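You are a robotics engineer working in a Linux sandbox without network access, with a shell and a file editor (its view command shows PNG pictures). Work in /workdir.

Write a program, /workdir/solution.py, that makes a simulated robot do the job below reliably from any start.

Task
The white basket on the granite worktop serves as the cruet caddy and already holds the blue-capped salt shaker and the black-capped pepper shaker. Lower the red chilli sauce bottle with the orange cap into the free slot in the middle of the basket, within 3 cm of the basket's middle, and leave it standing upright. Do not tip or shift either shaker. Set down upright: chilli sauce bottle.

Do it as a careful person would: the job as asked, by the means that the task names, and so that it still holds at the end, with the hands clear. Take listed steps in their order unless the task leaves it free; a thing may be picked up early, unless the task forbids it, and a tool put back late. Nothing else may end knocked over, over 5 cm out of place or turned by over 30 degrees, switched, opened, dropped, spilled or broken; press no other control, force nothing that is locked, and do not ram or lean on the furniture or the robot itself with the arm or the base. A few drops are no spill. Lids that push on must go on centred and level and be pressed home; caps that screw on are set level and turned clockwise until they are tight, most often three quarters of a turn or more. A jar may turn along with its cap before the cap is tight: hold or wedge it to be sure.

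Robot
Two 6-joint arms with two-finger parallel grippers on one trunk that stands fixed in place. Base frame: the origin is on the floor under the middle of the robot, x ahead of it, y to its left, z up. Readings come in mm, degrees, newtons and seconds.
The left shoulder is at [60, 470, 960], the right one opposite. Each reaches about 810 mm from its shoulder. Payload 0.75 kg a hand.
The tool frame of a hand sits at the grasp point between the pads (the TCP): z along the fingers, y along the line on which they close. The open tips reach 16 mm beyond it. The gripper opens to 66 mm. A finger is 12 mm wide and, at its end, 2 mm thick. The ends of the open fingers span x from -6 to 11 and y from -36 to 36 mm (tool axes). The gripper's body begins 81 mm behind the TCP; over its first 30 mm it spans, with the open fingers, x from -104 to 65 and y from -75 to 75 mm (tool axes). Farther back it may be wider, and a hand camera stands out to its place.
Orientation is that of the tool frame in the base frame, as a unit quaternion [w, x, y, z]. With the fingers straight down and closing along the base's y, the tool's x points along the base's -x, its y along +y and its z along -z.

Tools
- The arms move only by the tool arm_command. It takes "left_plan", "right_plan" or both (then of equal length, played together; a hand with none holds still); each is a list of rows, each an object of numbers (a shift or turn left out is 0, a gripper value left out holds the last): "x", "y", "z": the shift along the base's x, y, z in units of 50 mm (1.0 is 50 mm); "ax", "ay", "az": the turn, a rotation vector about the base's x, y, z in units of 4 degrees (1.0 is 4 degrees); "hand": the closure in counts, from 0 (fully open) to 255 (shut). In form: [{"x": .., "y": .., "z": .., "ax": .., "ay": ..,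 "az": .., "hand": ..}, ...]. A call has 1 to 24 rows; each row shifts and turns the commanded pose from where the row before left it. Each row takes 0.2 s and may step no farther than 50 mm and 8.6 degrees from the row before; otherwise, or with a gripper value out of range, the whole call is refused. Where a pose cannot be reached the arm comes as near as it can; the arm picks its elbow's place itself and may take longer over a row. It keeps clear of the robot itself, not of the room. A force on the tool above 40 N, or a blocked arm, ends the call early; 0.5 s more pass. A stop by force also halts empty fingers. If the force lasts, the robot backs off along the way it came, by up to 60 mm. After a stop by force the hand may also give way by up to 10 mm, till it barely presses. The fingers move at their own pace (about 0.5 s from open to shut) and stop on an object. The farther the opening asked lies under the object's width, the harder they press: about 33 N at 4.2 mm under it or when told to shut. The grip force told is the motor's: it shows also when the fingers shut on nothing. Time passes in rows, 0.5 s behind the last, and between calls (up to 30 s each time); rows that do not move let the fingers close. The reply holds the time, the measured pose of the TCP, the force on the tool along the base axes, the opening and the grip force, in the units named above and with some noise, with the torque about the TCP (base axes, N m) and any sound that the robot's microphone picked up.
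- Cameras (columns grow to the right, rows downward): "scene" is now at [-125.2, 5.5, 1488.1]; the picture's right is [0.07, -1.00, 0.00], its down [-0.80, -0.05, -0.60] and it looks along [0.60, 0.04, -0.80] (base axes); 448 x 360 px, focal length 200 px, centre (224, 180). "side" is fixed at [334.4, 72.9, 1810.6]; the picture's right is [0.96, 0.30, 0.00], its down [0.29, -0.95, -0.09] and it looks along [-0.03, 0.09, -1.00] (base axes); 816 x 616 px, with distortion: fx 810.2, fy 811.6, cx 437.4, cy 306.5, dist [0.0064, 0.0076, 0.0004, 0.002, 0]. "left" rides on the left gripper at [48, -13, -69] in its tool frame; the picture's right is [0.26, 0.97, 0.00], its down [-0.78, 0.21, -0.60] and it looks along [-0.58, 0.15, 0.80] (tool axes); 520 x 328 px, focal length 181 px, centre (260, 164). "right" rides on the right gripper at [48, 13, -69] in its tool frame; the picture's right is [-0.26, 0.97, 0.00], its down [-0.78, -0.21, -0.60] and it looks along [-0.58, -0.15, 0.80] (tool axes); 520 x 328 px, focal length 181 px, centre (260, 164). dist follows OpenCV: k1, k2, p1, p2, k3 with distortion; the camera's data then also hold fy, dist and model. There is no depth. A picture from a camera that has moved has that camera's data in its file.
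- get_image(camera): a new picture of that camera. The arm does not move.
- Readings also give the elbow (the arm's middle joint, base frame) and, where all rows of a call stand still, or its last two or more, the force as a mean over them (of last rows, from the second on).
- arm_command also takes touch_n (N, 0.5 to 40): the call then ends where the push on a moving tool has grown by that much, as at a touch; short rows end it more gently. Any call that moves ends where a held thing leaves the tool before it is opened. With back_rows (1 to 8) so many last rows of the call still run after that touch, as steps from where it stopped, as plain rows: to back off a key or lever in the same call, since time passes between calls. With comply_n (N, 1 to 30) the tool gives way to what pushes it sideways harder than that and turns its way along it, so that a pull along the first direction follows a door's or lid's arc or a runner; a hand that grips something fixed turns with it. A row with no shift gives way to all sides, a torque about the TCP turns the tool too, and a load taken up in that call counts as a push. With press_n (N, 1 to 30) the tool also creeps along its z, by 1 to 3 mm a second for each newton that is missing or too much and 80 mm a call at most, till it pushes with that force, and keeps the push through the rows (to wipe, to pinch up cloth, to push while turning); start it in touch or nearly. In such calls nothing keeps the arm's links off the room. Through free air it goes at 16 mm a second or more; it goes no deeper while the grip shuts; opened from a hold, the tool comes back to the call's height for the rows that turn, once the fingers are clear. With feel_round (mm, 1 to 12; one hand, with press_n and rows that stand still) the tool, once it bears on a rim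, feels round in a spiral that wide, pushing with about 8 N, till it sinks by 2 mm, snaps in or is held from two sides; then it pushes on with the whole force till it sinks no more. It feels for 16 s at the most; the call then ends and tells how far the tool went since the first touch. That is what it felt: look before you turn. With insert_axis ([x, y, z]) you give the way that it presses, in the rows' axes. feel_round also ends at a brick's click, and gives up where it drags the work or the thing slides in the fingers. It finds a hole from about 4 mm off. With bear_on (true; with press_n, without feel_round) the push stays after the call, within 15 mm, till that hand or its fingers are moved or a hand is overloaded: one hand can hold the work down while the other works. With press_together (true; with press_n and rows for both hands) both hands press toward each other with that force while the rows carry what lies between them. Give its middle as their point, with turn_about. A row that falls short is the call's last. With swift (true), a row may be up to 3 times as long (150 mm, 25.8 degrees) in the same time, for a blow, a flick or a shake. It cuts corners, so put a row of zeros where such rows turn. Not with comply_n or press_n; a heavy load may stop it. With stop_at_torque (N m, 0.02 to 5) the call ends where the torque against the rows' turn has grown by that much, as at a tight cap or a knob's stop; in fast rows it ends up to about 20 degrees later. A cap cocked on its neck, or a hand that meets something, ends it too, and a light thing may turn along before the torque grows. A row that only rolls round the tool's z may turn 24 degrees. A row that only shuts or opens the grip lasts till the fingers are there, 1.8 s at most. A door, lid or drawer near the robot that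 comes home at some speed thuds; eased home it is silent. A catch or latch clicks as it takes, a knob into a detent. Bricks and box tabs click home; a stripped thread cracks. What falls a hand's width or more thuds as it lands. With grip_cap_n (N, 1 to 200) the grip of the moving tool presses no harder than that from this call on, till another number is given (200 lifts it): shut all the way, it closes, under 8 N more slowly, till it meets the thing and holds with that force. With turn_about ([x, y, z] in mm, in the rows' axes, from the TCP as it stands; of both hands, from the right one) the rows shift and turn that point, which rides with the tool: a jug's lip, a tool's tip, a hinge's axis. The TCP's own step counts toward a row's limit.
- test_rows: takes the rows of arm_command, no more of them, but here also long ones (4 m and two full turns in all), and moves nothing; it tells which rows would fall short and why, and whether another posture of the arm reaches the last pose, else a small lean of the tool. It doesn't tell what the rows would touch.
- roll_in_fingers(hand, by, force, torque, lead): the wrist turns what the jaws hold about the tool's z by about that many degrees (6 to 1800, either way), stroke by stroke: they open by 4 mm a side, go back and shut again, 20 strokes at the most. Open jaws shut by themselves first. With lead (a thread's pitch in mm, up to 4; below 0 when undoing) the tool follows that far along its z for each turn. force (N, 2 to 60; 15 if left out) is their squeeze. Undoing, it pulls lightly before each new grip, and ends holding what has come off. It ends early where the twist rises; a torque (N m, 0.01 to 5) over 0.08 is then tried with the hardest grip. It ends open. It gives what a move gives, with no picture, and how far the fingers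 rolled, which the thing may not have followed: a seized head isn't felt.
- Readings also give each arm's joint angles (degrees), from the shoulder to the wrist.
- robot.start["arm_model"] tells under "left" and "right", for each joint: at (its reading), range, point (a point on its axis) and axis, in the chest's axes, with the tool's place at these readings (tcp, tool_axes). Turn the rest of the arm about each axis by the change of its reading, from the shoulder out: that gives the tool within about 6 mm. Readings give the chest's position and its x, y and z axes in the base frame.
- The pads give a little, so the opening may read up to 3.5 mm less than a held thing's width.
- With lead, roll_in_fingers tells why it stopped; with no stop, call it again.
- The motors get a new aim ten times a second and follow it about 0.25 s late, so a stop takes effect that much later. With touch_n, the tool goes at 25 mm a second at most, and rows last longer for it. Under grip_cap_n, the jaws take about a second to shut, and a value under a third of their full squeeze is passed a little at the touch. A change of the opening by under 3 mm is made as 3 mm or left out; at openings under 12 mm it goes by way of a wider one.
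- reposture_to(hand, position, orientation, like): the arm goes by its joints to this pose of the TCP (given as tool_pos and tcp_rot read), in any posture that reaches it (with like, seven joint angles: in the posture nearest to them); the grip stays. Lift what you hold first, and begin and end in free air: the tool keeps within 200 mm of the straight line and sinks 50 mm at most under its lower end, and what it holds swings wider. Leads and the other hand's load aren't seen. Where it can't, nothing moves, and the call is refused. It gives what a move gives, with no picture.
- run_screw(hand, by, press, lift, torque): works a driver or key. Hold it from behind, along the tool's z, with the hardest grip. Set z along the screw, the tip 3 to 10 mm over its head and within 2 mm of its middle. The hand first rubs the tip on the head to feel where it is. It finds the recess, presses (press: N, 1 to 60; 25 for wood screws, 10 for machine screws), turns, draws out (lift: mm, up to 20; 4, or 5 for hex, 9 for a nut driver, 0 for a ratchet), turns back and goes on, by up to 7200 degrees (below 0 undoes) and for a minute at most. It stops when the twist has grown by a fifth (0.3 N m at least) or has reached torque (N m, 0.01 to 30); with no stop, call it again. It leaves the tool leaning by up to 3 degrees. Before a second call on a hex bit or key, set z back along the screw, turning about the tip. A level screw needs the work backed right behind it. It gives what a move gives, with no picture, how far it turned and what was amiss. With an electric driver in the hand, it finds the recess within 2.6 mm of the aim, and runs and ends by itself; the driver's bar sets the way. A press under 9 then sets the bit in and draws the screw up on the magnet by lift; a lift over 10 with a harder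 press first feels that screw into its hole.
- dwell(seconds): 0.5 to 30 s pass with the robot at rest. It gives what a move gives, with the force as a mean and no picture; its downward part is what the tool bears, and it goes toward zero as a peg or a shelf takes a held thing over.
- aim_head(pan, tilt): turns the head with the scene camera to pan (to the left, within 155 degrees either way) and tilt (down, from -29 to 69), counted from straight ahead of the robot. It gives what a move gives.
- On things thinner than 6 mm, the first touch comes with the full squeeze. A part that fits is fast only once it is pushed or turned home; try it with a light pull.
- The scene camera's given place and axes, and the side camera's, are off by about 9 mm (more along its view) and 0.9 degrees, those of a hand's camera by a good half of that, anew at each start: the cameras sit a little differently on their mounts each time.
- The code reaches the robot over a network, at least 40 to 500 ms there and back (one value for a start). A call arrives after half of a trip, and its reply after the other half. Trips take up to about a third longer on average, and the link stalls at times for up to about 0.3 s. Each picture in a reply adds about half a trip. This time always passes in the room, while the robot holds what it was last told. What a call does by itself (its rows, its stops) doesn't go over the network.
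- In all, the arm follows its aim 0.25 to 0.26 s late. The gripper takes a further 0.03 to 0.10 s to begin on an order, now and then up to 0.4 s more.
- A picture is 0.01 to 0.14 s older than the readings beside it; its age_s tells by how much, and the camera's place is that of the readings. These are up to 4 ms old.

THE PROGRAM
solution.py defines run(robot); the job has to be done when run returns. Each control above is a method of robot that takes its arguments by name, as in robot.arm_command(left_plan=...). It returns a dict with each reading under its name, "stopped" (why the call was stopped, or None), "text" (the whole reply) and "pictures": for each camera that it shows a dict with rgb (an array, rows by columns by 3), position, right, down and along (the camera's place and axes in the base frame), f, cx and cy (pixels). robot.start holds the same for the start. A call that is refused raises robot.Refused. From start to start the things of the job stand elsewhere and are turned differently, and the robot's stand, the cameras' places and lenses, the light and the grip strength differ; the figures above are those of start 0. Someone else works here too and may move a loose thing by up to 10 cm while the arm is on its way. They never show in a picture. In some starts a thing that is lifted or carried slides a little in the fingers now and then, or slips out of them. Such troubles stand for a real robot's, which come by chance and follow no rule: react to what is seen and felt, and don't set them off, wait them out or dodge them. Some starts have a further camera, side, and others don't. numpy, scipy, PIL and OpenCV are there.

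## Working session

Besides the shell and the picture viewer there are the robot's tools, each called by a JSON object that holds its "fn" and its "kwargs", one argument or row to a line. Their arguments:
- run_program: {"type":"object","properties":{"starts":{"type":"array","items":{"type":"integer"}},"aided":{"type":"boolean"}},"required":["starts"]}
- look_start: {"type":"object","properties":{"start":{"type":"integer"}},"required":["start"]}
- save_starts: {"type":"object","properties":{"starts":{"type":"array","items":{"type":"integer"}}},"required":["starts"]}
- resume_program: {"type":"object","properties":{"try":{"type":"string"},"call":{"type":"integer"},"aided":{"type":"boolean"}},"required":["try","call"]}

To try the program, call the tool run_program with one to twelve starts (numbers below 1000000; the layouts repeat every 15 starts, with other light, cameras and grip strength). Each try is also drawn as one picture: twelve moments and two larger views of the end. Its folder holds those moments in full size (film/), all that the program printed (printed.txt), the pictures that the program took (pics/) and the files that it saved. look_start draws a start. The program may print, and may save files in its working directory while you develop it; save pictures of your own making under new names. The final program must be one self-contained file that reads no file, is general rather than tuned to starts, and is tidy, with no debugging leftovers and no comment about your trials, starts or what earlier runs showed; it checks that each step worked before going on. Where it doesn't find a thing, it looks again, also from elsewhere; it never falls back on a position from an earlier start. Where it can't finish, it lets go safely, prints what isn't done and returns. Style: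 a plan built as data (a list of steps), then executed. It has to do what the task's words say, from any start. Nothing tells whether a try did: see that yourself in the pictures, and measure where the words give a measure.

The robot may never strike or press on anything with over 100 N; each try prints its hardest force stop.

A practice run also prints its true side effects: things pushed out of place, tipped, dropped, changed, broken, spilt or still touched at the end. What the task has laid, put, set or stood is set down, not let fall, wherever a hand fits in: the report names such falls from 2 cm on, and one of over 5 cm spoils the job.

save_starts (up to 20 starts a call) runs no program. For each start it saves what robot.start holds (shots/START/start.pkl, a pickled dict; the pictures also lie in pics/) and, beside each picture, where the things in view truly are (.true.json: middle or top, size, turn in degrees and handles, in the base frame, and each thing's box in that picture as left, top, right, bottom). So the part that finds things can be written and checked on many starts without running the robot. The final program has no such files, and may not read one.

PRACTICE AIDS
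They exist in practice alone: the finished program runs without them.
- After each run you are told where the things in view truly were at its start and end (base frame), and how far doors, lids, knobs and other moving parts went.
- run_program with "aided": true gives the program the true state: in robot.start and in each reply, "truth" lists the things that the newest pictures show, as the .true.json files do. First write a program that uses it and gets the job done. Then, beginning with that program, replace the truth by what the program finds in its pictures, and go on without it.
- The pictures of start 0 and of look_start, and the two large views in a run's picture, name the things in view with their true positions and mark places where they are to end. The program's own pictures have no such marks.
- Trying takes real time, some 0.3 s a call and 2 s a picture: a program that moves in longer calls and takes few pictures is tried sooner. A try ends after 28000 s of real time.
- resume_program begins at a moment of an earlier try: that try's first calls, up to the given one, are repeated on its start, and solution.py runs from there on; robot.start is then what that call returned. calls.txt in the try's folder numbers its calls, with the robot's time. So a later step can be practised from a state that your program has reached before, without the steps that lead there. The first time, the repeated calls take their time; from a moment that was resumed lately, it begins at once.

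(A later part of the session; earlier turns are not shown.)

```bash
cd /workdir; python3 -c "
import pickle, numpy as np, json, glob
for i in range(20):
    s=pickle.load(open(f'shots/{i}/start.pkl','rb'))
    print('==',i,list(s['pictures']), s['left_tool_pos'], s['right_tool_pos'], s.get('head pan, tilt'), s['chest position'], s['pictures']['scene']['position'], s['pictures']['scene']['f'])
    seen={}
    for f in glob.glob(f'shots/{i}/pics/*.true.json'):
        t=json.load(open(f))
        L=t if isinstance(t,list) else t.get('things',t)
        for o in L:
            seen[o['name']]={k:v for k,v in o.items() if k not in('box','name')}
    for k in sorted(seen): print('   ',k,seen[k])
" | head -220
```

```text
== 0 ['scene', 'right', 'left', 'side'] [309.9, 281.9, 1122.9] [290.0, -13.9, 1078.5] [3.8, 52.9] [-0.1, 0.1, 959.8] [-125.2    5.5 1488.1] 200.3
    chilli sauce bottle {'centre': [303.0, 102.0, 964.0], 'size': [48.0, 48.0, 168.0], 'yaw': 86.0, 'tilt': 0, 'foot_top_z': [880.0, 1048.0]}
    lid {'centre': [303.0, 102.0, 1043.0], 'size': [32.0, 32.0, 16.0], 'yaw': 86.0, 'tilt': 0, 'foot_top_z': [1035.0, 1051.0]}
    pepper flip cap {'centre': [544.0, 120.0, 982.0], 'handles': [[521.0, 120.0, 982.0]], 'moves': 'turns', 'axis': [0.0, 1.0, 0.0], 'pivot': [567.0, 120.0, 982.0], 'now': -0.0, 'shut_open': [0.0, 125.0]}
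    pepper shaker {'centre': [546.0, 120.0, 932.0], 'size': [45.0, 45.0, 96.0], 'yaw': -90.0, 'tilt': 0, 'foot_top_z': [884.0, 980.0]}
    salt flip cap {'centre': [544.0, 270.0, 982.0], 'handles': [[521.0, 270.0, 982.0]], 'moves': 'turns', 'axis': [0.0, 1.0, 0.0], 'pivot': [567.0, 270.0, 982.0], 'now': -0.0, 'shut_open': [0.0, 125.0]}
    salt shaker {'centre': [546.0, 270.0, 932.0], 'size': [45.0, 45.0, 96.0], 'yaw': -90.0, 'tilt': 0, 'foot_top_z': [884.0, 980.0]}
    white basket {'centre': [546.0, 195.0, 925.0], 'size': [240.0, 120.0, 90.0], 'yaw': -90.0, 'tilt': 0, 'foot_top_z': [880.0, 970.0]}
== 1 ['scene', 'right', 'left', 'side'] [286.3, 305.8, 1187.2] [395.6, -469.4, 1036.4] [15.3, 45.5] [-0.1, -0.1, 960.0] [-120.3   23.7 1499.1] 167.9
    chilli sauce bottle {'centre': [392.0, 198.0, 964.0], 'size': [48.0, 48.0, 168.0], 'yaw': 59.0, 'tilt': 0, 'foot_top_z': [880.0, 1048.0]}
    lemon reamer {'centre': [530.0, -665.0, 915.0], 'size': [156.0, 156.0, 64.0], 'yaw': -90.0, 'tilt': 0, 'foot_top_z': [883.0, 947.0]}
    lid {'centre': [392.0, 198.0, 1043.0], 'size': [32.0, 32.0, 16.0], 'yaw': 59.0, 'tilt': 0, 'foot_top_z': [1035.0, 1051.0]}
    patterned plate {'centre': [804.0, -570.0, 1003.0], 'size': [240.0, 240.0, 15.0], 'yaw': -90.0, 'tilt': 74, 'foot_top_z': [886.0, 1121.0]}
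    pepper flip cap {'centre': [561.0, 70.0, 982.0], 'handles': [[538.0, 70.0, 982.0]], 'moves': 'turns', 'axis': [0.0, 1.0, 0.0], 'pivot': [584.0, 70.0, 982.0], 'now': -0.0, 'shut_open': [0.0, 125.0]}
    pepper shaker {'centre': [563.0, 70.0, 932.0], 'size': [45.0, 45.0, 96.0], 'yaw': -90.0, 'tilt': 0, 'foot_top_z': [884.0, 980.0]}
    plate stand {'centre': [770.0, -570.0, 948.0], 'size': [220.0, 100.0, 130.0], 'yaw': -90.0, 'tilt': 0, 'foot_top_z': [883.0, 1013.0]}
    salt flip cap {'centre': [561.0, 220.0, 982.0], 'handles': [[538.0, 220.0, 982.0]], 'moves': 'turns', 'axis': [0.0, 1.0, 0.0], 'pivot': [584.0, 220.0, 982.0], 'now': -0.0, 'shut_open': [0.0, 125.0]}
    salt shaker {'centre': [563.0, 220.0, 932.0], 'size': [45.0, 45.0, 96.0], 'yaw': -90.0, 'tilt': 0, 'foot_top_z': [884.0, 980.0]}
    steel scourer {'centre': [425.0, -735.0, 896.0], 'size': [55.0, 55.0, 26.0], 'yaw': -90.0, 'tilt': 0, 'foot_top_z': [883.0, 909.0]}
    tap lever {'centre': [790.0, -380.0, 997.0], 'handles': [[722.0, -368.0, 1005.0]], 'moves': 'turns', 'axis': [0.17, 0.98, 0.0], 'pivot': [802.0, -382.0, 988.0], 'now': -0.0, 'shut_open': [0.0, 28.0]}
    tap spout {'centre': [718.0, -289.0, 968.0], 'moves': 'turns', 'axis': [0.0, 0.0, 1.0], 'pivot': [802.0, -382.0, 883.0], 'now': 0.0, 'shut_open': [-25.0, 20.0]}
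    white basket {'centre': [563.0, 145.0, 925.0], 'size': [240.0, 120.0, 90.0], 'yaw': -90.0, 'tilt': 0, 'foot_top_z': [880.0, 970.0]}
    yellow cup {'centre': [470.0, -845.0, 905.0], 'size': [66.0, 63.0, 50.0], 'yaw': -90.0, 'tilt': 0, 'foot_top_z': [880.0, 930.0]}
    yellow plate {'centre': [530.0, -470.0, 895.0], 'size': [210.0, 210.0, 24.0], 'yaw': -90.0, 'tilt': 0, 'foot_top_z': [883.0, 907.0]}
== 2 ['scene', 'right', 'left', 'side'] [342.0, 404.7, 1136.0] [395.6, -469.6, 1036.8] [32.1, 48.0] [0.1, 0.2, 960.0] [-132.9   46.4 1495.3] 188.1
    chilli sauce bottle {'centre': [292.0, 188.0, 964.0], 'size': [48.0, 48.0, 168.0], 'yaw': -12.0, 'tilt': 0, 'foot_top_z': [880.0, 1048.0]}
    lemon reamer {'centre': [480.0, -615.0, 915.0], 'size': [156.0, 156.0, 64.0], 'yaw': -90.0, 'tilt': 0, 'foot_top_z': [883.0, 947.0]}
    lid {'centre': [292.0, 188.0, 1043.0], 'size': [32.0, 32.0, 16.0], 'yaw': -12.0, 'tilt': 0, 'foot_top_z': [1035.0, 1051.0]}
    patterned plate {'centre': [754.0, -520.0, 1003.0], 'size': [240.0, 240.0, 15.0], 'yaw': -90.0, 'tilt': 74, 'foot_top_z': [886.0, 1121.0]}
    pepper flip cap {'centre': [460.0, 120.0, 982.0], 'handles': [[437.0, 120.0, 982.0]], 'moves': 'turns', 'axis': [0.0, 1.0, 0.0], 'pivot': [483.0, 120.0, 982.0], 'now': -0.0, 'shut_open': [0.0, 125.0]}
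    pepper shaker {'centre': [462.0, 120.0, 932.0], 'size': [45.0, 45.0, 96.0], 'yaw': -90.0, 'tilt': 0, 'foot_top_z': [884.0, 980.0]}
    plate stand {'centre': [720.0, -520.0, 948.0], 'size': [220.0, 100.0, 130.0], 'yaw': -90.0, 'tilt': 0, 'foot_top_z': [883.0, 1013.0]}
    salt flip cap {'centre': [460.0, 270.0, 982.0], 'handles': [[437.0, 270.0, 982.0]], 'moves': 'turns', 'axis': [0.0, 1.0, 0.0], 'pivot': [483.0, 270.0, 982.0], 'now': -0.0, 'shut_open': [0.0, 125.0]}
    salt shaker {'centre': [462.0, 270.0, 932.0], 'size': [45.0, 45.0, 96.0], 'yaw': -90.0, 'tilt': 0, 'foot_top_z': [884.0, 980.0]}
    steel scourer {'centre': [375.0, -685.0, 896.0], 'size': [55.0, 55.0, 26.0], 'yaw': -90.0, 'tilt': 0, 'foot_top_z': [883.0, 909.0]}
    tap lever {'centre': [740.0, -330.0, 997.0], 'handles': [[672.0, -318.0, 1005.0]], 'moves': 'turns', 'axis': [0.17, 0.98, 0.0], 'pivot': [752.0, -332.0, 988.0], 'now': -0.0, 'shut_open': [0.0, 28.0]}
    tap spout {'centre': [668.0, -239.0, 968.0], 'moves': 'turns', 'axis': [0.0, 0.0, 1.0], 'pivot': [752.0, -332.0, 883.0], 'now': 0.0, 'shut_open': [-25.0, 20.0]}
    white basket {'centre': [462.0, 195.0, 925.0], 'size': [240.0, 120.0, 90.0], 'yaw': -90.0, 'tilt': 0, 'foot_top_z': [880.0, 970.0]}
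    yellow cup {'centre': [420.0, -795.0, 905.0], 'size': [66.0, 63.0, 50.0], 'yaw': -90.0, 'tilt': 0, 'foot_top_z': [880.0, 930.0]}
    yellow plate {'centre': [480.0, -420.0, 895.0], 'size': [210.0, 210.0, 24.0], 'yaw': -90.0, 'tilt': 0, 'foot_top_z': [883.0, 907.0]}
== 3 ['scene', 'right', 'left', 'side'] [315.2, 275.7, 1080.9] [395.9, -470.3, 1036.4] [2.0, 41.9] [-0.1, -0.1, 960.0] [-113.9    3.2 1504.9] 198.3
    chilli sauce bottle {'centre': [324.0, 211.0, 964.0], 'size': [48.0, 48.0, 168.0], 'yaw': 78.0, 'tilt': 0, 'foot_top_z': [880.0, 1048.0]}
    lemon reamer {'centre': [480.0, -665.0, 915.0], 'size': [156.0, 156.0, 64.0], 'yaw': -90.0, 'tilt': 0, 'foot_top_z': [883.0, 947.0]}
    lid {'centre': [324.0, 211.0, 1043.0], 'size': [32.0, 32.0, 16.0], 'yaw': 78.0, 'tilt': 0, 'foot_top_z': [1035.0, 1051.0]}
    patterned plate {'centre': [754.0, -570.0, 1003.0], 'size': [240.0, 240.0, 15.0], 'yaw': -90.0, 'tilt': 74, 'foot_top_z': [886.0, 1121.0]}
    pepper flip cap {'centre': [524.0, 70.0, 982.0], 'handles': [[501.0, 70.0, 982.0]], 'moves': 'turns', 'axis': [0.0, 1.0, 0.0], 'pivot': [547.0, 70.0, 982.0], 'now': -0.0, 'shut_open': [0.0, 125.0]}
    pepper shaker {'centre': [526.0, 70.0, 932.0], 'size': [45.0, 45.0, 96.0], 'yaw': -90.0, 'tilt': 0, 'foot_top_z': [884.0, 980.0]}
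    plate stand {'centre': [720.0, -570.0, 948.0], 'size': [220.0, 100.0, 130.0], 'yaw': -90.0, 'tilt': 0, 'foot_top_z': [883.0, 1013.0]}
    salt flip cap {'centre': [524.0, 220.0, 982.0], 'handles': [[501.0, 220.0, 982.0]], 'moves': 'turns', 'axis': [0.0, 1.0, 0.0], 'pivot': [547.0, 220.0, 982.0], 'now': -0.0, 'shut_open': [0.0, 125.0]}
    salt shaker {'centre': [526.0, 220.0, 932.0], 'size': [45.0, 45.0, 96.0], 'yaw': -90.0, 'tilt': 0, 'foot_top_z': [884.0, 980.0]}
    steel scourer {'centre': [375.0, -735.0, 896.0], 'size': [55.0, 55.0, 26.0], 'yaw': -90.0, 'tilt': 0, 'foot_top_z': [883.0, 909.0]}
    tap lever {'centre': [740.0, -380.0, 997.0], 'handles': [[672.0, -368.0, 1005.0]], 'moves': 'turns', 'axis': [0.17, 0.98, 0.0], 'pivot': [752.0, -382.0, 988.0], 'now': -0.0, 'shut_open': [0.0, 28.0]}
    tap spout {'centre': [668.0, -289.0, 968.0], 'moves': 'turns', 'axis': [0.0, 0.0, 1.0], 'pivot': [752.0, -382.0, 883.0], 'now': 0.0, 'shut_open': [-25.0, 20.0]}
    white basket {'centre': [526.0, 145.0, 925.0], 'size': [240.0, 120.0, 90.0], 'yaw': -90.0, 'tilt': 0, 'foot_top_z': [880.0, 970.0]}
    yellow cup {'centre': [420.0, -845.0, 905.0], 'size': [66.0, 63.0, 50.0], 'yaw': -90.0, 'tilt': 0, 'foot_top_z': [880.0, 930.0]}
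    yellow plate {'centre': [480.0, -470.0, 895.0], 'size': [210.0, 210.0, 24.0], 'yaw': -90.0, 'tilt': 0, 'foot_top_z': [883.0, 907.0]}
== 4 ['scene', 'right', 'left', 'side'] [316.3, 273.8, 1147.3] [396.0, -469.9, 1036.9] [22.5, 48.4] [0.0, 0.1, 960.1] [-126.6   33.2 1494.7] 190.4
    chilli sauce bottle {'centre': [393.0, 163.0, 964.0], 'size': [48.0, 48.0, 168.0], 'yaw': -71.0, 'tilt': 0, 'foot_top_z': [880.0, 1048.0]}
    lemon reamer {'centre': [480.0, -615.0, 915.0], 'size': [156.0, 156.0, 64.0], 'yaw': -90.0, 'tilt': 0, 'foot_top_z': [883.0, 947.0]}
    lid {'centre': [393.0, 163.0, 1043.0], 'size': [32.0, 32.0, 16.0], 'yaw': -71.0, 'tilt': 0, 'foot_top_z': [1035.0, 1051.0]}
    patterned plate {'centre': [754.0, -520.0, 1003.0], 'size': [240.0, 240.0, 15.0], 'yaw': -90.0, 'tilt': 74, 'foot_top_z': [886.0, 1121.0]}
    pepper flip cap {'centre': [539.0, 120.0, 982.0], 'handles': [[516.0, 120.0, 982.0]], 'moves': 'turns', 'axis': [0.0, 1.0, 0.0], 'pivot': [562.0, 120.0, 982.0], 'now': -0.0, 'shut_open': [0.0, 125.0]}
    pepper shaker {'centre': [541.0, 120.0, 932.0], 'size': [45.0, 45.0, 96.0], 'yaw': -90.0, 'tilt': 0, 'foot_top_z': [884.0, 980.0]}
    plate stand {'centre': [720.0, -520.0, 948.0], 'size': [220.0, 100.0, 130.0], 'yaw': -90.0, 'tilt': 0, 'foot_top_z': [883.0, 1013.0]}
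    salt flip cap {'centre': [539.0, 270.0, 982.0], 'handles': [[516.0, 270.0, 982.0]], 'moves': 'turns', 'axis': [0.0, 1.0, 0.0], 'pivot': [562.0, 270.0, 982.0], 'now': -0.0, 'shut_open': [0.0, 125.0]}
    salt shaker {'centre': [541.0, 270.0, 932.0], 'size': [45.0, 45.0, 96.0], 'yaw': -90.0, 'tilt': 0, 'foot_top_z': [884.0, 980.0]}
    steel scourer {'centre': [375.0, -685.0, 896.0], 'size': [55.0, 55.0, 26.0], 'yaw': -90.0, 'tilt': 0, 'foot_top_z': [883.0, 909.0]}
    tap lever {'centre': [740.0, -330.0, 997.0], 'handles': [[672.0, -318.0, 1005.0]], 'moves': 'turns', 'axis': [0.17, 0.98, 0.0], 'pivot': [752.0, -332.0, 988.0], 'now': -0.0, 'shut_open': [0.0, 28.0]}
    tap spout {'centre': [668.0, -239.0, 968.0], 'moves': 'turns', 'axis': [0.0, 0.0, 1.0], 'pivot': [752.0, -332.0, 883.0], 'now': 0.0, 'shut_open': [-25.0, 20.0]}
    white basket {'centre': [541.0, 195.0, 925.0], 'size': [240.0, 120.0, 90.0], 'yaw': -90.0, 'tilt': 0, 'foot_top_z': [880.0, 970.0]}
    yellow cup {'centre': [420.0, -795.0, 905.0], 'size': [66.0, 63.0, 50.0], 'yaw': -90.0, 'tilt': 0, 'foot_top_z': [880.0, 930.0]}
    yellow plate {'centre': [480.0, -420.0, 895.0], 'size': [210.0, 210.0, 24.0], 'yaw': -90.0, 'tilt': 0, 'foot_top_z': [883.0, 907.0]}
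== 5 ['scene', 'right', 'left', 'side'] [371.8, 418.2, 1081.9] [287.7, -38.0, 1078.8] [12.9, 46.7] [0.1, 0.1, 960.0] [-120.5   19.8 1497.4] 221.1
    chilli sauce bottle {'centre': [333.0, 118.0, 964.0], 'size': [48.0, 48.0, 168.0], 'yaw': 83.0, 'tilt': 0, 'foot_top_z': [880.0, 1048.0]}
    lid {'centre': [745.0, 495.0, 1102.0], 'size': [107.0, 105.0, 28.0], 'yaw': -95.0, 'tilt': 0, 'foot_top_z': [1088.0, 1116.0]}
    oats jar {'centre': [745.0, 495.0, 996.0], 'size': [124.0, 124.0, 233.0], 'yaw': -95.0, 'tilt': 0, 'foot_top_z': [880.0, 1113.0]}
    pepper flip cap {'centre': [476.0, 120.0, 982.0], 'handles': [[453.0, 120.0, 982.0]], 'moves': 'turns', 'axis': [0.0, 1.0, 0.0], 'pivot': [499.0, 120.0, 982.0], 'now': -0.0, 'shut_open': [0.0, 125.0]}
    pepper shaker {'centre': [478.0, 120.0, 932.0], 'size': [45.0, 45.0, 96.0], 'yaw': -90.0, 'tilt': 0, 'foot_top_z': [884.0, 980.0]}
    salt flip cap {'centre': [476.0, 270.0, 982.0], 'handles': [[453.0, 270.0, 982.0]], 'moves': 'turns', 'axis': [0.0, 1.0, 0.0], 'pivot': [499.0, 270.0, 982.0], 'now': -0.0, 'shut_open': [0.0, 125.0]}
    salt shaker {'centre': [478.0, 270.0, 932.0], 'size': [45.0, 45.0, 96.0], 'yaw': -90.0, 'tilt': 0, 'foot_top_z': [884.0, 980.0]}
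    tap spout {'centre': [668.0, -239.0, 968.0], 'moves': 'turns', 'axis': [0.0, 0.0, 1.0], 'pivot': [752.0, -332.0, 883.0], 'now': 0.0, 'shut_open': [-25.0, 20.0]}
    white basket {'centre': [478.0, 195.0, 925.0], 'size': [240.0, 120.0, 90.0], 'yaw': -90.0, 'tilt': 0, 'foot_top_z': [880.0, 970.0]}
== 6 ['scene', 'right', 'left', 'side'] [428.4, 361.8, 1080.9] [395.8, -469.1, 1036.9] [14.4, 48.3] [0.0, 0.0, 959.9] [-122.7   21.6 1494.9] 191.6
    chilli sauce bottle {'centre': [387.0, 119.0, 964.0], 'size': [48.0, 48.0, 168.0], 'yaw': -141.0, 'tilt': 0, 'foot_top_z': [880.0, 1048.0]}
    lemon reamer {'centre': [480.0, -615.0, 915.0], 'size': [156.0, 156.0, 64.0], 'yaw': -90.0, 'tilt': 0, 'foot_top_z': [883.0, 947.0]}
    lid {'centre': [745.0, 495.0, 1102.0], 'size': [107.0, 105.0, 28.0], 'yaw': -95.0, 'tilt': 0, 'foot_top_z': [1088.0, 1116.0]}
    oats jar {'centre': [745.0, 495.0, 996.0], 'size': [124.0, 124.0, 233.0], 'yaw': -95.0, 'tilt': 0, 'foot_top_z': [880.0, 1113.0]}
    patterned plate {'centre': [754.0, -520.0, 1003.0], 'size': [240.0, 240.0, 15.0], 'yaw': -90.0, 'tilt': 74, 'foot_top_z': [886.0, 1121.0]}
    pepper flip cap {'centre': [550.0, 120.0, 982.0], 'handles': [[527.0, 120.0, 982.0]], 'moves': 'turns', 'axis': [0.0, 1.0, 0.0], 'pivot': [573.0, 120.0, 982.0], 'now': -0.0, 'shut_open': [0.0, 125.0]}
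    pepper shaker {'centre': [552.0, 120.0, 932.0], 'size': [45.0, 45.0, 96.0], 'yaw': -90.0, 'tilt': 0, 'foot_top_z': [884.0, 980.0]}
    plate stand {'centre': [720.0, -520.0, 948.0], 'size': [220.0, 100.0, 130.0], 'yaw': -90.0, 'tilt': 0, 'foot_top_z': [883.0, 1013.0]}
    salt flip cap {'centre': [550.0, 270.0, 982.0], 'handles': [[527.0, 270.0, 982.0]], 'moves': 'turns', 'axis': [0.0, 1.0, 0.0], 'pivot': [573.0, 270.0, 982.0], 'now': -0.0, 'shut_open': [0.0, 125.0]}
    salt shaker {'centre': [552.0, 270.0, 932.0], 'size': [45.0, 45.0, 96.0], 'yaw': -90.0, 'tilt': 0, 'foot_top_z': [884.0, 980.0]}
    steel scourer {'centre': [375.0, -685.0, 896.0], 'size': [55.0, 55.0, 26.0], 'yaw': -90.0, 'tilt': 0, 'foot_top_z': [883.0, 909.0]}
    white basket {'centre': [552.0, 195.0, 925.0], 'size': [240.0, 120.0, 90.0], 'yaw': -90.0, 'tilt': 0, 'foot_top_z': [880.0, 970.0]}
    yellow cup {'centre': [420.0, -795.0, 905.0], 'size': [66.0, 63.0, 50.0], 'yaw': -90.0, 'tilt': 0, 'foot_top_z': [880.0, 930.0]}
    yellow plate {'centre': [480.0, -420.0, 895.0], 'size': [210.0, 210.0, 24.0], 'yaw': -90.0, 'tilt': 0, 'foot_top_z': [883.0, 907.0]}
== 7 ['scene', 'right', 'left', 'side'] [321.6, 268.2, 1128.4] [288.9, -26.2, 1079.4] [26.7, 50.3] [0.1, -0.1, 959.9] [-131.2   38.1 1491.9] 181.5
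    chilli sauce bottle {'centre': [346.0, 204.0, 964.0], 'size': [48.0, 48.0, 168.0], 'yaw': 168.0, 'tilt': 0, 'foot_top_z': [880.0, 1048.0]}
    lid {'centre': [346.0, 204.0, 1043.0], 'size': [32.0, 32.0, 16.0], 'yaw': 168.0, 'tilt': 0, 'foot_top_z': [1035.0, 1051.0]}
< truncated lines 101-122 >
    lid {'centre': [416.0, 157.0, 1043.0], 'size': [32.0, 32.0, 16.0], 'yaw': 54.0, 'tilt': 0, 'foot_top_z': [1035.0, 1051.0]}
    pepper flip cap {'centre': [546.0, 120.0, 982.0], 'handles': [[523.0, 120.0, 982.0]], 'moves': 'turns', 'axis': [0.0, 1.0, 0.0], 'pivot': [569.0, 120.0, 982.0], 'now': -0.0, 'shut_open': [0.0, 125.0]}
    pepper shaker {'centre': [548.0, 120.0, 932.0], 'size': [45.0, 45.0, 96.0], 'yaw': -90.0, 'tilt': 0, 'foot_top_z': [884.0, 980.0]}
    salt flip cap {'centre': [546.0, 270.0, 982.0], 'handles': [[523.0, 270.0, 982.0]], 'moves': 'turns', 'axis': [0.0, 1.0, 0.0], 'pivot': [569.0, 270.0, 982.0], 'now': -0.0, 'shut_open': [0.0, 125.0]}
    salt shaker {'centre': [548.0, 270.0, 932.0], 'size': [45.0, 45.0, 96.0], 'yaw': -90.0, 'tilt': 0, 'foot_top_z': [884.0, 980.0]}
    tap spout {'centre': [668.0, -239.0, 968.0], 'moves': 'turns', 'axis': [0.0, 0.0, 1.0], 'pivot': [752.0, -332.0, 883.0], 'now': 0.0, 'shut_open': [-25.0, 20.0]}
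    white basket {'centre': [548.0, 195.0, 925.0], 'size': [240.0, 120.0, 90.0], 'yaw': -90.0, 'tilt': 0, 'foot_top_z': [880.0, 970.0]}
== 10 ['scene', 'right', 'left', 'side'] [369.2, 300.2, 1103.0] [395.8, -469.9, 1037.0] [16.2, 44.8] [0.2, -0.2, 959.9] [-120.    25.2 1500.3] 174.0
    chilli sauce bottle {'centre': [357.0, 185.0, 964.0], 'size': [48.0, 48.0, 168.0], 'yaw': -58.0, 'tilt': 0, 'foot_top_z': [880.0, 1048.0]}
    lemon reamer {'centre': [480.0, -665.0, 915.0], 'size': [156.0, 156.0, 64.0], 'yaw': -90.0, 'tilt': 0, 'foot_top_z': [883.0, 947.0]}
    lid {'centre': [357.0, 185.0, 1043.0], 'size': [32.0, 32.0, 16.0], 'yaw': -58.0, 'tilt': 0, 'foot_top_z': [1035.0, 1051.0]}
    patterned plate {'centre': [754.0, -570.0, 1003.0], 'size': [240.0, 240.0, 15.0], 'yaw': -90.0, 'tilt': 74, 'foot_top_z': [886.0, 1121.0]}
    pepper flip cap {'centre': [499.0, 70.0, 982.0], 'handles': [[476.0, 70.0, 982.0]], 'moves': 'turns', 'axis': [0.0, 1.0, 0.0], 'pivot': [522.0, 70.0, 982.0], 'now': -0.0, 'shut_open': [0.0, 125.0]}
    pepper shaker {'centre': [501.0, 70.0, 932.0], 'size': [45.0, 45.0, 96.0], 'yaw': -90.0, 'tilt': 0, 'foot_top_z': [884.0, 980.0]}
    plate stand {'centre': [720.0, -570.0, 948.0], 'size': [220.0, 100.0, 130.0], 'yaw': -90.0, 'tilt': 0, 'foot_top_z': [883.0, 1013.0]}
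    salt flip cap {'centre': [499.0, 220.0, 982.0], 'handles': [[476.0, 220.0, 982.0]], 'moves': 'turns', 'axis': [0.0, 1.0, 0.0], 'pivot': [522.0, 220.0, 982.0], 'now': -0.0, 'shut_open': [0.0, 125.0]}
    salt shaker {'centre': [501.0, 220.0, 932.0], 'size': [45.0, 45.0, 96.0], 'yaw': -90.0, 'tilt': 0, 'foot_top_z': [884.0, 980.0]}
    steel scourer {'centre': [375.0, -735.0, 896.0], 'size': [55.0, 55.0, 26.0], 'yaw': -90.0, 'tilt': 0, 'foot_top_z': [883.0, 909.0]}
    tap lever {'centre': [740.0, -380.0, 997.0], 'handles': [[672.0, -368.0, 1005.0]], 'moves': 'turns', 'axis': [0.17, 0.98, 0.0], 'pivot': [752.0, -382.0, 988.0], 'now': -0.0, 'shut_open': [0.0, 28.0]}
    tap spout {'centre': [668.0, -289.0, 968.0], 'moves': 'turns', 'axis': [0.0, 0.0, 1.0], 'pivot': [752.0, -382.0, 883.0], 'now': 0.0, 'shut_open': [-25.0, 20.0]}
    white basket {'centre': [501.0, 145.0, 925.0], 'size': [240.0, 120.0, 90.0], 'yaw': -90.0, 'tilt': 0, 'foot_top_z': [880.0, 970.0]}
    yellow cup {'centre': [420.0, -845.0, 905.0], 'size': [66.0, 63.0, 50.0], 'yaw': -90.0, 'tilt': 0, 'foot_top_z': [880.0, 930.0]}
    yellow plate {'centre': [480.0, -470.0, 895.0], 'size': [210.0, 210.0, 24.0], 'yaw': -90.0, 'tilt': 0, 'foot_top_z': [883.0, 907.0]}
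== 11 ['scene', 'right', 'left', 'side'] [286.9, 208.1, 1151.6] [288.5, -30.4, 1078.7] [9.2, 31.0] [0.0, 0.0, 959.9] [-107.3   16.1 1523.4] 207.9
    chilli sauce bottle {'centre': [495.0, 64.0, 964.0], 'size': [48.0, 48.0, 168.0], 'yaw': 66.0, 'tilt': 0, 'foot_top_z': [880.0, 1048.0]}
    lid {'centre': [495.0, 64.0, 1043.0], 'size': [32.0, 32.0, 16.0], 'yaw': 66.0, 'tilt': 0, 'foot_top_z': [1035.0, 1051.0]}
    pepper flip cap {'centre': [637.0, 146.0, 982.0], 'handles': [[614.0, 146.0, 982.0]], 'moves': 'turns', 'axis': [0.0, 1.0, 0.0], 'pivot': [660.0, 146.0, 982.0], 'now': -0.0, 'shut_open': [0.0, 125.0]}
    pepper shaker {'centre': [639.0, 146.0, 932.0], 'size': [45.0, 45.0, 96.0], 'yaw': -90.0, 'tilt': 0, 'foot_top_z': [884.0, 980.0]}
    salt flip cap {'centre': [637.0, 296.0, 982.0], 'handles': [[614.0, 296.0, 982.0]], 'moves': 'turns', 'axis': [0.0, 1.0, 0.0], 'pivot': [660.0, 296.0, 982.0], 'now': -0.0, 'shut_open': [0.0, 125.0]}
    salt shaker {'centre': [639.0, 296.0, 932.0], 'size': [45.0, 45.0, 96.0], 'yaw': -90.0, 'tilt': 0, 'foot_top_z': [884.0, 980.0]}
    white basket {'centre': [639.0, 221.0, 925.0], 'size': [240.0, 120.0, 90.0], 'yaw': -90.0, 'tilt': 0, 'foot_top_z': [880.0, 970.0]}
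== 12 ['scene', 'right', 'left', 'side'] [349.8, 484.7, 1112.5] [396.1, -470.0, 1036.4] [28.1, 41.2] [-0.0, 0.0, 959.9] [-124.3   44.2 1506.1] 199.3
    chilli sauce bottle {'centre': [292.0, 236.0, 964.0], 'size': [48.0, 48.0, 168.0], 'yaw': -67.0, 'tilt': 0, 'foot_top_z': [880.0, 1048.0]}
    lemon reamer {'centre': [480.0, -565.0, 915.0], 'size': [156.0, 156.0, 64.0], 'yaw': -90.0, 'tilt': 0, 'foot_top_z': [883.0, 947.0]}
    lid {'centre': [292.0, 236.0, 1043.0], 'size': [32.0, 32.0, 16.0], 'yaw': -67.0, 'tilt': 0, 'foot_top_z': [1035.0, 1051.0]}
    patterned plate {'centre': [754.0, -470.0, 1003.0], 'size': [240.0, 240.0, 15.0], 'yaw': -90.0, 'tilt': 74, 'foot_top_z': [886.0, 1121.0]}
    pepper flip cap {'centre': [537.0, 170.0, 982.0], 'handles': [[514.0, 170.0, 982.0]], 'moves': 'turns', 'axis': [0.0, 1.0, 0.0], 'pivot': [560.0, 170.0, 982.0], 'now': -0.0, 'shut_open': [0.0, 125.0]}
    pepper shaker {'centre': [539.0, 170.0, 932.0], 'size': [45.0, 45.0, 96.0], 'yaw': -90.0, 'tilt': 0, 'foot_top_z': [884.0, 980.0]}
    plate stand {'centre': [720.0, -470.0, 948.0], 'size': [220.0, 100.0, 130.0], 'yaw': -90.0, 'tilt': 0, 'foot_top_z': [883.0, 1013.0]}
    salt flip cap {'centre': [537.0, 320.0, 982.0], 'handles': [[514.0, 320.0, 982.0]], 'moves': 'turns', 'axis': [0.0, 1.0, 0.0], 'pivot': [560.0, 320.0, 982.0], 'now': -0.0, 'shut_open': [0.0, 125.0]}
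    salt shaker {'centre': [539.0, 320.0, 932.0], 'size': [45.0, 45.0, 96.0], 'yaw': -90.0, 'tilt': 0, 'foot_top_z': [884.0, 980.0]}
    steel scourer {'centre': [375.0, -635.0, 896.0], 'size': [55.0, 55.0, 26.0], 'yaw': -90.0, 'tilt': 0, 'foot_top_z': [883.0, 909.0]}
    tap lever {'centre': [740.0, -280.0, 997.0], 'handles': [[672.0, -268.0, 1005.0]], 'moves': 'turns', 'axis': [0.17, 0.98, 0.0], 'pivot': [752.0, -282.0, 988.0], 'now': -0.0, 'shut_open': [0.0, 28.0]}
    vinegar bottle {'centre': [565.0, -815.0, 1004.0], 'size': [64.0, 64.0, 248.0], 'yaw': -110.0, 'tilt': 0, 'foot_top_z': [880.0, 1128.0]}
    white basket {'centre': [539.0, 245.0, 925.0], 'size': [240.0, 120.0, 90.0], 'yaw': -90.0, 'tilt': 0, 'foot_top_z': [880.0, 970.0]}
    yellow cup {'centre': [420.0, -745.0, 905.0], 'size': [66.0, 63.0, 50.0], 'yaw': -90.0, 'tilt': 0, 'foot_top_z': [880.0, 930.0]}
    yellow plate {'centre': [480.0, -370.0, 895.0], 'size': [210.0, 210.0, 24.0], 'yaw': -90.0, 'tilt': 0, 'foot_top_z': [883.0, 907.0]}
== 13 ['scene', 'right', 'left', 'side'] [370.0, 332.6, 1102.5] [290.1, -11.6, 1078.4] [17.2, 45.5] [-0.1, 0.2, 959.9] [-121.1   26.5 1499.1] 173.9
    chilli sauce bottle {'centre': [385.0, 124.0, 964.0], 'size': [48.0, 48.0, 168.0], 'yaw': 151.0, 'tilt': 0, 'foot_top_z': [880.0, 1048.0]}
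    lid {'centre': [745.0, 495.0, 1102.0], 'size': [107.0, 105.0, 28.0], 'yaw': -95.0, 'tilt': 0, 'foot_top_z': [1088.0, 1116.0]}
    oats jar {'centre': [745.0, 495.0, 996.0], 'size': [124.0, 124.0, 233.0], 'yaw': -95.0, 'tilt': 0, 'foot_top_z': [880.0, 1113.0]}
    pepper flip cap {'centre': [494.0, 120.0, 982.0], 'handles': [[471.0, 120.0, 982.0]], 'moves': 'turns', 'axis': [0.0, 1.0, 0.0], 'pivot': [517.0, 120.0, 982.0], 'now': -0.0, 'shut_open': [0.0, 125.0]}
    pepper shaker {'centre': [496.0, 120.0, 932.0], 'size': [45.0, 45.0, 96.0], 'yaw': -90.0, 'tilt': 0, 'foot_top_z': [884.0, 980.0]}
    salt flip cap {'centre': [494.0, 270.0, 982.0], 'handles': [[471.0, 270.0, 982.0]], 'moves': 'turns', 'axis': [0.0, 1.0, 0.0], 'pivot': [517.0, 270.0, 982.0], 'now': -0.0, 'shut_open': [0.0, 125.0]}
    salt shaker {'centre': [496.0, 270.0, 932.0], 'size': [45.0, 45.0, 96.0], 'yaw': -90.0, 'tilt': 0, 'foot_top_z': [884.0, 980.0]}
    white basket {'centre': [496.0, 195.0, 925.0], 'size': [240.0, 120.0, 90.0], 'yaw': -90.0, 'tilt': 0, 'foot_top_z': [880.0, 970.0]}
== 14 ['scene', 'right', 'left', 'side'] [315.4, 379.1, 1118.7] [395.9, -469.8, 1037.1] [0.4, 49.7] [-0.1, 0.1, 960.0] [-1.2140e+02  7.0000e-01  1.4928e+03] 207.1
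    chilli sauce bottle {'centre': [336.0, 210.0, 964.0], 'size': [48.0, 48.0, 168.0], 'yaw': -83.0, 'tilt': 0, 'foot_top_z': [880.0, 1048.0]}
    lemon reamer {'centre': [480.0, -665.0, 915.0], 'size': [156.0, 156.0, 64.0], 'yaw': -90.0, 'tilt': 0, 'foot_top_z': [883.0, 947.0]}
    lid {'centre': [336.0, 210.0, 1043.0], 'size': [32.0, 32.0, 16.0], 'yaw': -83.0, 'tilt': 0, 'foot_top_z': [1035.0, 1051.0]}
    patterned plate {'centre': [754.0, -570.0, 1003.0], 'size': [240.0, 240.0, 15.0], 'yaw': -90.0, 'tilt': 74, 'foot_top_z': [886.0, 1121.0]}
    pepper flip cap {'centre': [526.0, 70.0, 982.0], 'handles': [[503.0, 70.0, 982.0]], 'moves': 'turns', 'axis': [0.0, 1.0, 0.0], 'pivot': [549.0, 70.0, 982.0], 'now': -0.0, 'shut_open': [0.0, 125.0]}
    pepper shaker {'centre': [528.0, 70.0, 932.0], 'size': [45.0, 45.0, 96.0], 'yaw': -90.0, 'tilt': 0, 'foot_top_z': [884.0, 980.0]}
    plate stand {'centre': [720.0, -570.0, 948.0], 'size': [220.0, 100.0, 130.0], 'yaw': -90.0, 'tilt': 0, 'foot_top_z': [883.0, 1013.0]}
    salt flip cap {'centre': [526.0, 220.0, 982.0], 'handles': [[503.0, 220.0, 982.0]], 'moves': 'turns', 'axis': [0.0, 1.0, 0.0], 'pivot': [549.0, 220.0, 982.0], 'now': -0.0, 'shut_open': [0.0, 125.0]}
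    salt shaker {'centre': [528.0, 220.0, 932.0], 'size': [45.0, 45.0, 96.0], 'yaw': -90.0, 'tilt': 0, 'foot_top_z': [884.0, 980.0]}
    steel scourer {'centre': [375.0, -735.0, 896.0], 'size': [55.0, 55.0, 26.0], 'yaw': -90.0, 'tilt': 0, 'foot_top_z': [883.0, 909.0]}
    tap lever {'centre': [740.0, -380.0, 997.0], 'handles': [[672.0, -368.0, 1005.0]], 'moves': 'turns', 'axis': [0.17, 0.98, 0.0], 'pivot': [752.0, -382.0, 988.0], 'now': -0.0, 'shut_open': [0.0, 28.0]}
    tap spout {'centre': [668.0, -289.0, 968.0], 'moves': 'turns', 'axis': [0.0, 0.0, 1.0], 'pivot': [752.0, -382.0, 883.0], 'now': 0.0, 'shut_open': [-25.0, 20.0]}
    white basket {'centre': [528.0, 145.0, 925.0], 'size': [240.0, 120.0, 90.0], 'yaw': -90.0, 'tilt': 0, 'foot_top_z': [880.0, 970.0]}
    yellow cup {'centre': [420.0, -845.0, 905.0], 'size': [66.0, 63.0, 50.0], 'yaw': -90.0, 'tilt': 0, 'foot_top_z': [880.0, 930.0]}
    yellow plate {'centre': [480.0, -470.0, 895.0], 'size': [210.0, 210.0, 24.0], 'yaw': -90.0, 'tilt': 0, 'foot_top_z': [883.0, 907.0]}
== 15 ['scene', 'right', 'left', 'side'] [305.6, 286.3, 1178.4] [288.4, -31.7, 1079.0] [-2.7, 52.7] [-0.1, 0.0, 960.0] [-124.9   -3.9 1488.5] 190.6
    chilli sauce bottle {'centre': [303.0, 102.0, 964.0], 'size': [48.0, 48.0, 168.0], 'yaw': 86.0, 'tilt': 0, 'foot_top_z': [880.0, 1048.0]}
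    lid {'centre': [303.0, 102.0, 1043.0], 'size': [32.0, 32.0, 16.0], 'yaw': 86.0, 'tilt': 0, 'foot_top_z': [1035.0, 1051.0]}
    pepper flip cap {'centre': [544.0, 120.0, 982.0], 'handles': [[521.0, 120.0, 982.0]], 'moves': 'turns', 'axis': [0.0, 1.0, 0.0], 'pivot': [567.0, 120.0, 982.0], 'now': -0.0, 'shut_open': [0.0, 125.0]}
    pepper shaker {'centre': [546.0, 120.0, 932.0], 'size': [45.0, 45.0, 96.0], 'yaw': -90.0, 'tilt': 0, 'foot_top_z': [884.0, 980.0]}
    salt flip cap {'centre': [544.0, 270.0, 982.0], 'handles': [[521.0, 270.0, 982.0]], 'moves': 'turns', 'axis': [0.0, 1.0, 0.0], 'pivot': [567.0, 270.0, 982.0], 'now': -0.0, 'shut_open': [0.0, 125.0]}
    salt shaker {'centre': [546.0, 270.0, 932.0], 'size': [45.0, 45.0, 96.0], 'yaw': -90.0, 'tilt': 0, 'foot_top_z': [884.0, 980.0]}
    tap spout {'centre': [668.0, -239.0, 968.0], 'moves': 'turns', 'axis': [0.0, 0.0, 1.0], 'pivot': [752.0, -332.0, 883.0], 'now': 0.0, 'shut_open': [-25.0, 20.0]}
    white basket {'centre': [546.0, 195.0, 925.0], 'size': [240.0, 120.0, 90.0], 'yaw': -90.0, 'tilt': 0, 'foot_top_z': [880.0, 970.0]}
== 16 ['scene', 'right', 'left', 'side'] [325.5, 263.6, 1081.1] [289.4, -18.3, 1078.1] [14.3, 35.9] [0.1, 0.1, 959.9] [-112.1   24.2 1515. ] 182.9
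    chilli sauce bottle {'centre': [392.0, 198.0, 964.0], 'size': [48.0, 48.0, 168.0], 'yaw': 59.0, 'tilt': 0, 'foot_top_z': [880.0, 1048.0]}
    lid {'centre': [392.0, 198.0, 1043.0], 'size': [32.0, 32.0, 16.0], 'yaw': 59.0, 'tilt': 0, 'foot_top_z': [1035.0, 1051.0]}
    pepper flip cap {'centre': [561.0, 70.0, 982.0], 'handles': [[538.0, 70.0, 982.0]], 'moves': 'turns', 'axis': [0.0, 1.0, 0.0], 'pivot': [584.0, 70.0, 982.0], 'now': -0.0, 'shut_open': [0.0, 125.0]}
    pepper shaker {'centre': [563.0, 70.0, 932.0], 'size': [45.0, 45.0, 96.0], 'yaw': -90.0, 'tilt': 0, 'foot_top_z': [884.0, 980.0]}
    salt flip cap {'centre': [561.0, 220.0, 982.0], 'handles': [[538.0, 220.0, 982.0]], 'moves': 'turns', 'axis': [0.0, 1.0, 0.0], 'pivot': [584.0, 220.0, 982.0], 'now': -0.0, 'shut_open': [0.0, 125.0]}
    salt shaker {'centre': [563.0, 220.0, 932.0], 'size': [45.0, 45.0, 96.0], 'yaw': -90.0, 'tilt': 0, 'foot_top_z': [884.0, 980.0]}
    white basket {'centre': [563.0, 145.0, 925.0], 'size': [240.0, 120.0, 90.0], 'yaw': -90.0, 'tilt': 0, 'foot_top_z': [880.0, 970.0]}
== 17 ['scene', 'right', 'left', 'side'] [275.1, 368.7, 1172.1] [395.7, -469.4, 1036.8] [-1.1, 59.4] [0.2, -0.1, 960.1] [-133.2   -1.5 1479.3] 190.6
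    chilli sauce bottle {'centre': [292.0, 188.0, 964.0], 'size': [48.0, 48.0, 168.0], 'yaw': -12.0, 'tilt': 0, 'foot_top_z': [880.0, 1048.0]}
    lemon reamer {'centre': [480.0, -615.0, 915.0], 'size': [156.0, 156.0, 64.0], 'yaw': -90.0, 'tilt': 0, 'foot_top_z': [883.0, 947.0]}
    lid {'centre': [292.0, 188.0, 1043.0], 'size': [32.0, 32.0, 16.0], 'yaw': -12.0, 'tilt': 0, 'foot_top_z': [1035.0, 1051.0]}
    patterned plate {'centre': [754.0, -520.0, 1003.0], 'size': [240.0, 240.0, 15.0], 'yaw': -90.0, 'tilt': 74, 'foot_top_z': [886.0, 1121.0]}
    pepper flip cap {'centre': [460.0, 120.0, 982.0], 'handles': [[437.0, 120.0, 982.0]], 'moves': 'turns', 'axis': [0.0, 1.0, 0.0], 'pivot': [483.0, 120.0, 982.0], 'now': -0.0, 'shut_open': [0.0, 125.0]}
    pepper shaker {'centre': [462.0, 120.0, 932.0], 'size': [45.0, 45.0, 96.0], 'yaw': -90.0, 'tilt': 0, 'foot_top_z': [884.0, 980.0]}
    plate stand {'centre': [720.0, -520.0, 948.0], 'size': [220.0, 100.0, 130.0], 'yaw': -90.0, 'tilt': 0, 'foot_top_z': [883.0, 1013.0]}
    salt flip cap {'centre': [460.0, 270.0, 982.0], 'handles': [[437.0, 270.0, 982.0]], 'moves': 'turns', 'axis': [0.0, 1.0, 0.0], 'pivot': [483.0, 270.0, 982.0], 'now': -0.0, 'shut_open': [0.0, 125.0]}
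```

```bash
mkdir -p /workdir/dev; cd /workdir; cat > dev/common.py <<'EOF'
import pickle, json, glob, numpy as np
def load(i):
    return pickle.load(open(f'/workdir/shots/{i}/start.pkl','rb'))
def truth(i):
    seen={}
    for f in glob.glob(f'/workdir/shots/{i}/pics/*.true.json'):
        for o in json.load(open(f))['things']:
            if 'centre' not in o: continue
            n=o['name']
            if n=='lid' and o['size'][0]>60: n='oats lid'
            seen[n]=o
    return seen
EOF
python3 -c "
import sys; sys.path.insert(0,'dev')
from common import *
from PIL import Image
allt={}
for i in range(20):
    s=load(i); t=truth(i)
    print(i, 'side' in s['pictures'], 'L',s['left_tool_pos'],'R',s['right_tool_pos'],'bottle',t['chilli sauce bottle']['centre'][:2],'basket',t['white basket']['centre'][:2],t['white basket']['yaw'], 'f', s['pictures']['scene']['f'], s['pictures']['left']['f'], s['left_tcp_rot'])
    for k,v in t.items():
        b=t['white basket']['centre']
        allt.setdefault(k,[]).append((i,v['centre'],v.get('size')))
for k,v in allt.items(): print(k,len(v),v[0])
ims=[load(i)['pictures']['scene']['rgb'] for i in range(16)]
Image.fromarray(np.vstack([np.hstack(ims[r*4:r*4+4]) for r in range(4)])).save('dev/m_scene.png')
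ims=[load(i)['pictures']['left']['rgb'] for i in range(16)]
Image.fromarray(np.vstack([np.hstack(ims[r*4:r*4+4]) for r in range(4)])).save('dev/m_left.png')
"
```

```text
0 True L [309.9, 281.9, 1122.9] R [290.0, -13.9, 1078.5] bottle [303.0, 102.0] basket [546.0, 195.0] -90.0 f 200.3 181.3 [-0.003, 0.001, 1.0, 0.002]
1 True L [286.3, 305.8, 1187.2] R [395.6, -469.4, 1036.4] bottle [392.0, 198.0] basket [563.0, 145.0] -90.0 f 167.9 181.3 [-0.003, 0.001, 1.0, 0.003]
2 True L [342.0, 404.7, 1136.0] R [395.6, -469.6, 1036.8] bottle [292.0, 188.0] basket [462.0, 195.0] -90.0 f 188.1 181.3 [-0.004, 0.0, 1.0, 0.002]
3 True L [315.2, 275.7, 1080.9] R [395.9, -470.3, 1036.4] bottle [324.0, 211.0] basket [526.0, 145.0] -90.0 f 198.3 181.3 [-0.003, 0.0, 1.0, 0.003]
4 True L [316.3, 273.8, 1147.3] R [396.0, -469.9, 1036.9] bottle [393.0, 163.0] basket [541.0, 195.0] -90.0 f 190.4 181.3 [-0.004, 0.001, 1.0, 0.002]
5 True L [371.8, 418.2, 1081.9] R [287.7, -38.0, 1078.8] bottle [333.0, 118.0] basket [478.0, 195.0] -90.0 f 221.1 181.3 [-0.004, 0.001, 1.0, 0.0]
6 True L [428.4, 361.8, 1080.9] R [395.8, -469.1, 1036.9] bottle [387.0, 119.0] basket [552.0, 195.0] -90.0 f 191.6 181.3 [-0.004, 0.0, 1.0, 0.002]
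7 True L [321.6, 268.2, 1128.4] R [288.9, -26.2, 1079.4] bottle [346.0, 204.0] basket [505.0, 145.0] -90.0 f 181.5 181.3 [-0.003, 0.0, 1.0, 0.003]
8 True L [429.7, 382.0, 1080.3] R [396.0, -469.6, 1036.5] bottle [408.0, 134.0] basket [542.0, 195.0] -90.0 f 184.4 181.3 [-0.006, 0.001, 1.0, 0.002]
9 True L [304.8, 287.2, 1166.0] R [287.4, -40.3, 1079.2] bottle [416.0, 157.0] basket [548.0, 195.0] -90.0 f 231.2 181.3 [-0.003, 0.001, 1.0, 0.002]
10 True L [369.2, 300.2, 1103.0] R [395.8, -469.9, 1037.0] bottle [357.0, 185.0] basket [501.0, 145.0] -90.0 f 174.0 181.3 [-0.004, 0.001, 1.0, 0.002]
11 True L [286.9, 208.1, 1151.6] R [288.5, -30.4, 1078.7] bottle [495.0, 64.0] basket [639.0, 221.0] -90.0 f 207.9 181.3 [-0.003, 0.001, 1.0, 0.003]
12 True L [349.8, 484.7, 1112.5] R [396.1, -470.0, 1036.4] bottle [292.0, 236.0] basket [539.0, 245.0] -90.0 f 199.3 181.3 [-0.004, -0.001, 1.0, -0.001]
13 True L [370.0, 332.6, 1102.5] R [290.1, -11.6, 1078.4] bottle [385.0, 124.0] basket [496.0, 195.0] -90.0 f 173.9 181.3 [-0.004, 0.001, 1.0, 0.003]
14 True L [315.4, 379.1, 1118.7] R [395.9, -469.8, 1037.1] bottle [336.0, 210.0] basket [528.0, 145.0] -90.0 f 207.1 181.3 [-0.003, 0.0, 1.0, 0.001]
15 True L [305.6, 286.3, 1178.4] R [288.4, -31.7, 1079.0] bottle [303.0, 102.0] basket [546.0, 195.0] -90.0 f 190.6 181.3 [-0.003, 0.001, 1.0, 0.003]
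16 True L [325.5, 263.6, 1081.1] R [289.4, -18.3, 1078.1] bottle [392.0, 198.0] basket [563.0, 145.0] -90.0 f 182.9 181.3 [-0.003, 0.001, 1.0, 0.003]
17 True L [275.1, 368.7, 1172.1] R [395.7, -469.4, 1036.8] bottle [292.0, 188.0] basket [462.0, 195.0] -90.0 f 190.6 181.3 [-0.003, 0.0, 1.0, 0.003]
18 True L [313.4, 277.8, 1159.7] R [395.8, -470.2, 1036.5] bottle [324.0, 211.0] basket [526.0, 145.0] -90.0 f 170.0 181.3 [-0.003, 0.0, 1.0, 0.003]
19 True L [279.3, 311.6, 1169.1] R [287.7, -36.2, 1078.8] bottle [393.0, 163.0] basket [541.0, 195.0] -90.0 f 222.8 181.3 [-0.004, 0.001, 1.0, 0.002]
chilli sauce bottle 20 (0, [303.0, 102.0, 964.0], [48.0, 48.0, 168.0])
salt shaker 20 (0, [546.0, 270.0, 932.0], [45.0, 45.0, 96.0])
pepper shaker 20 (0, [546.0, 120.0, 932.0], [45.0, 45.0, 96.0])
lid 20 (0, [303.0, 102.0, 1043.0], [32.0, 32.0, 16.0])
salt flip cap 20 (0, [544.0, 270.0, 982.0], None)
pepper flip cap 20 (0, [544.0, 120.0, 982.0], None)
white basket 20 (0, [546.0, 195.0, 925.0], [240.0, 120.0, 90.0])
yellow plate 11 (1, [530.0, -470.0, 895.0], [210.0, 210.0, 24.0])
lemon reamer 11 (1, [530.0, -665.0, 915.0], [156.0, 156.0, 64.0])
steel scourer 11 (1, [425.0, -735.0, 896.0], [55.0, 55.0, 26.0])
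tap spout 12 (1, [718.0, -289.0, 968.0], None)
yellow cup 11 (1, [470.0, -845.0, 905.0], [66.0, 63.0, 50.0])
tap lever 9 (1, [790.0, -380.0, 997.0], None)
plate stand 11 (1, [770.0, -570.0, 948.0], [220.0, 100.0, 130.0])
patterned plate 11 (1, [804.0, -570.0, 1003.0], [240.0, 240.0, 15.0])
oats lid 4 (5, [745.0, 495.0, 1102.0], [107.0, 105.0, 28.0])
oats jar 4 (5, [745.0, 495.0, 996.0], [124.0, 124.0, 233.0])
vinegar bottle 1 (12, [565.0, -815.0, 1004.0], [64.0, 64.0, 248.0])
```

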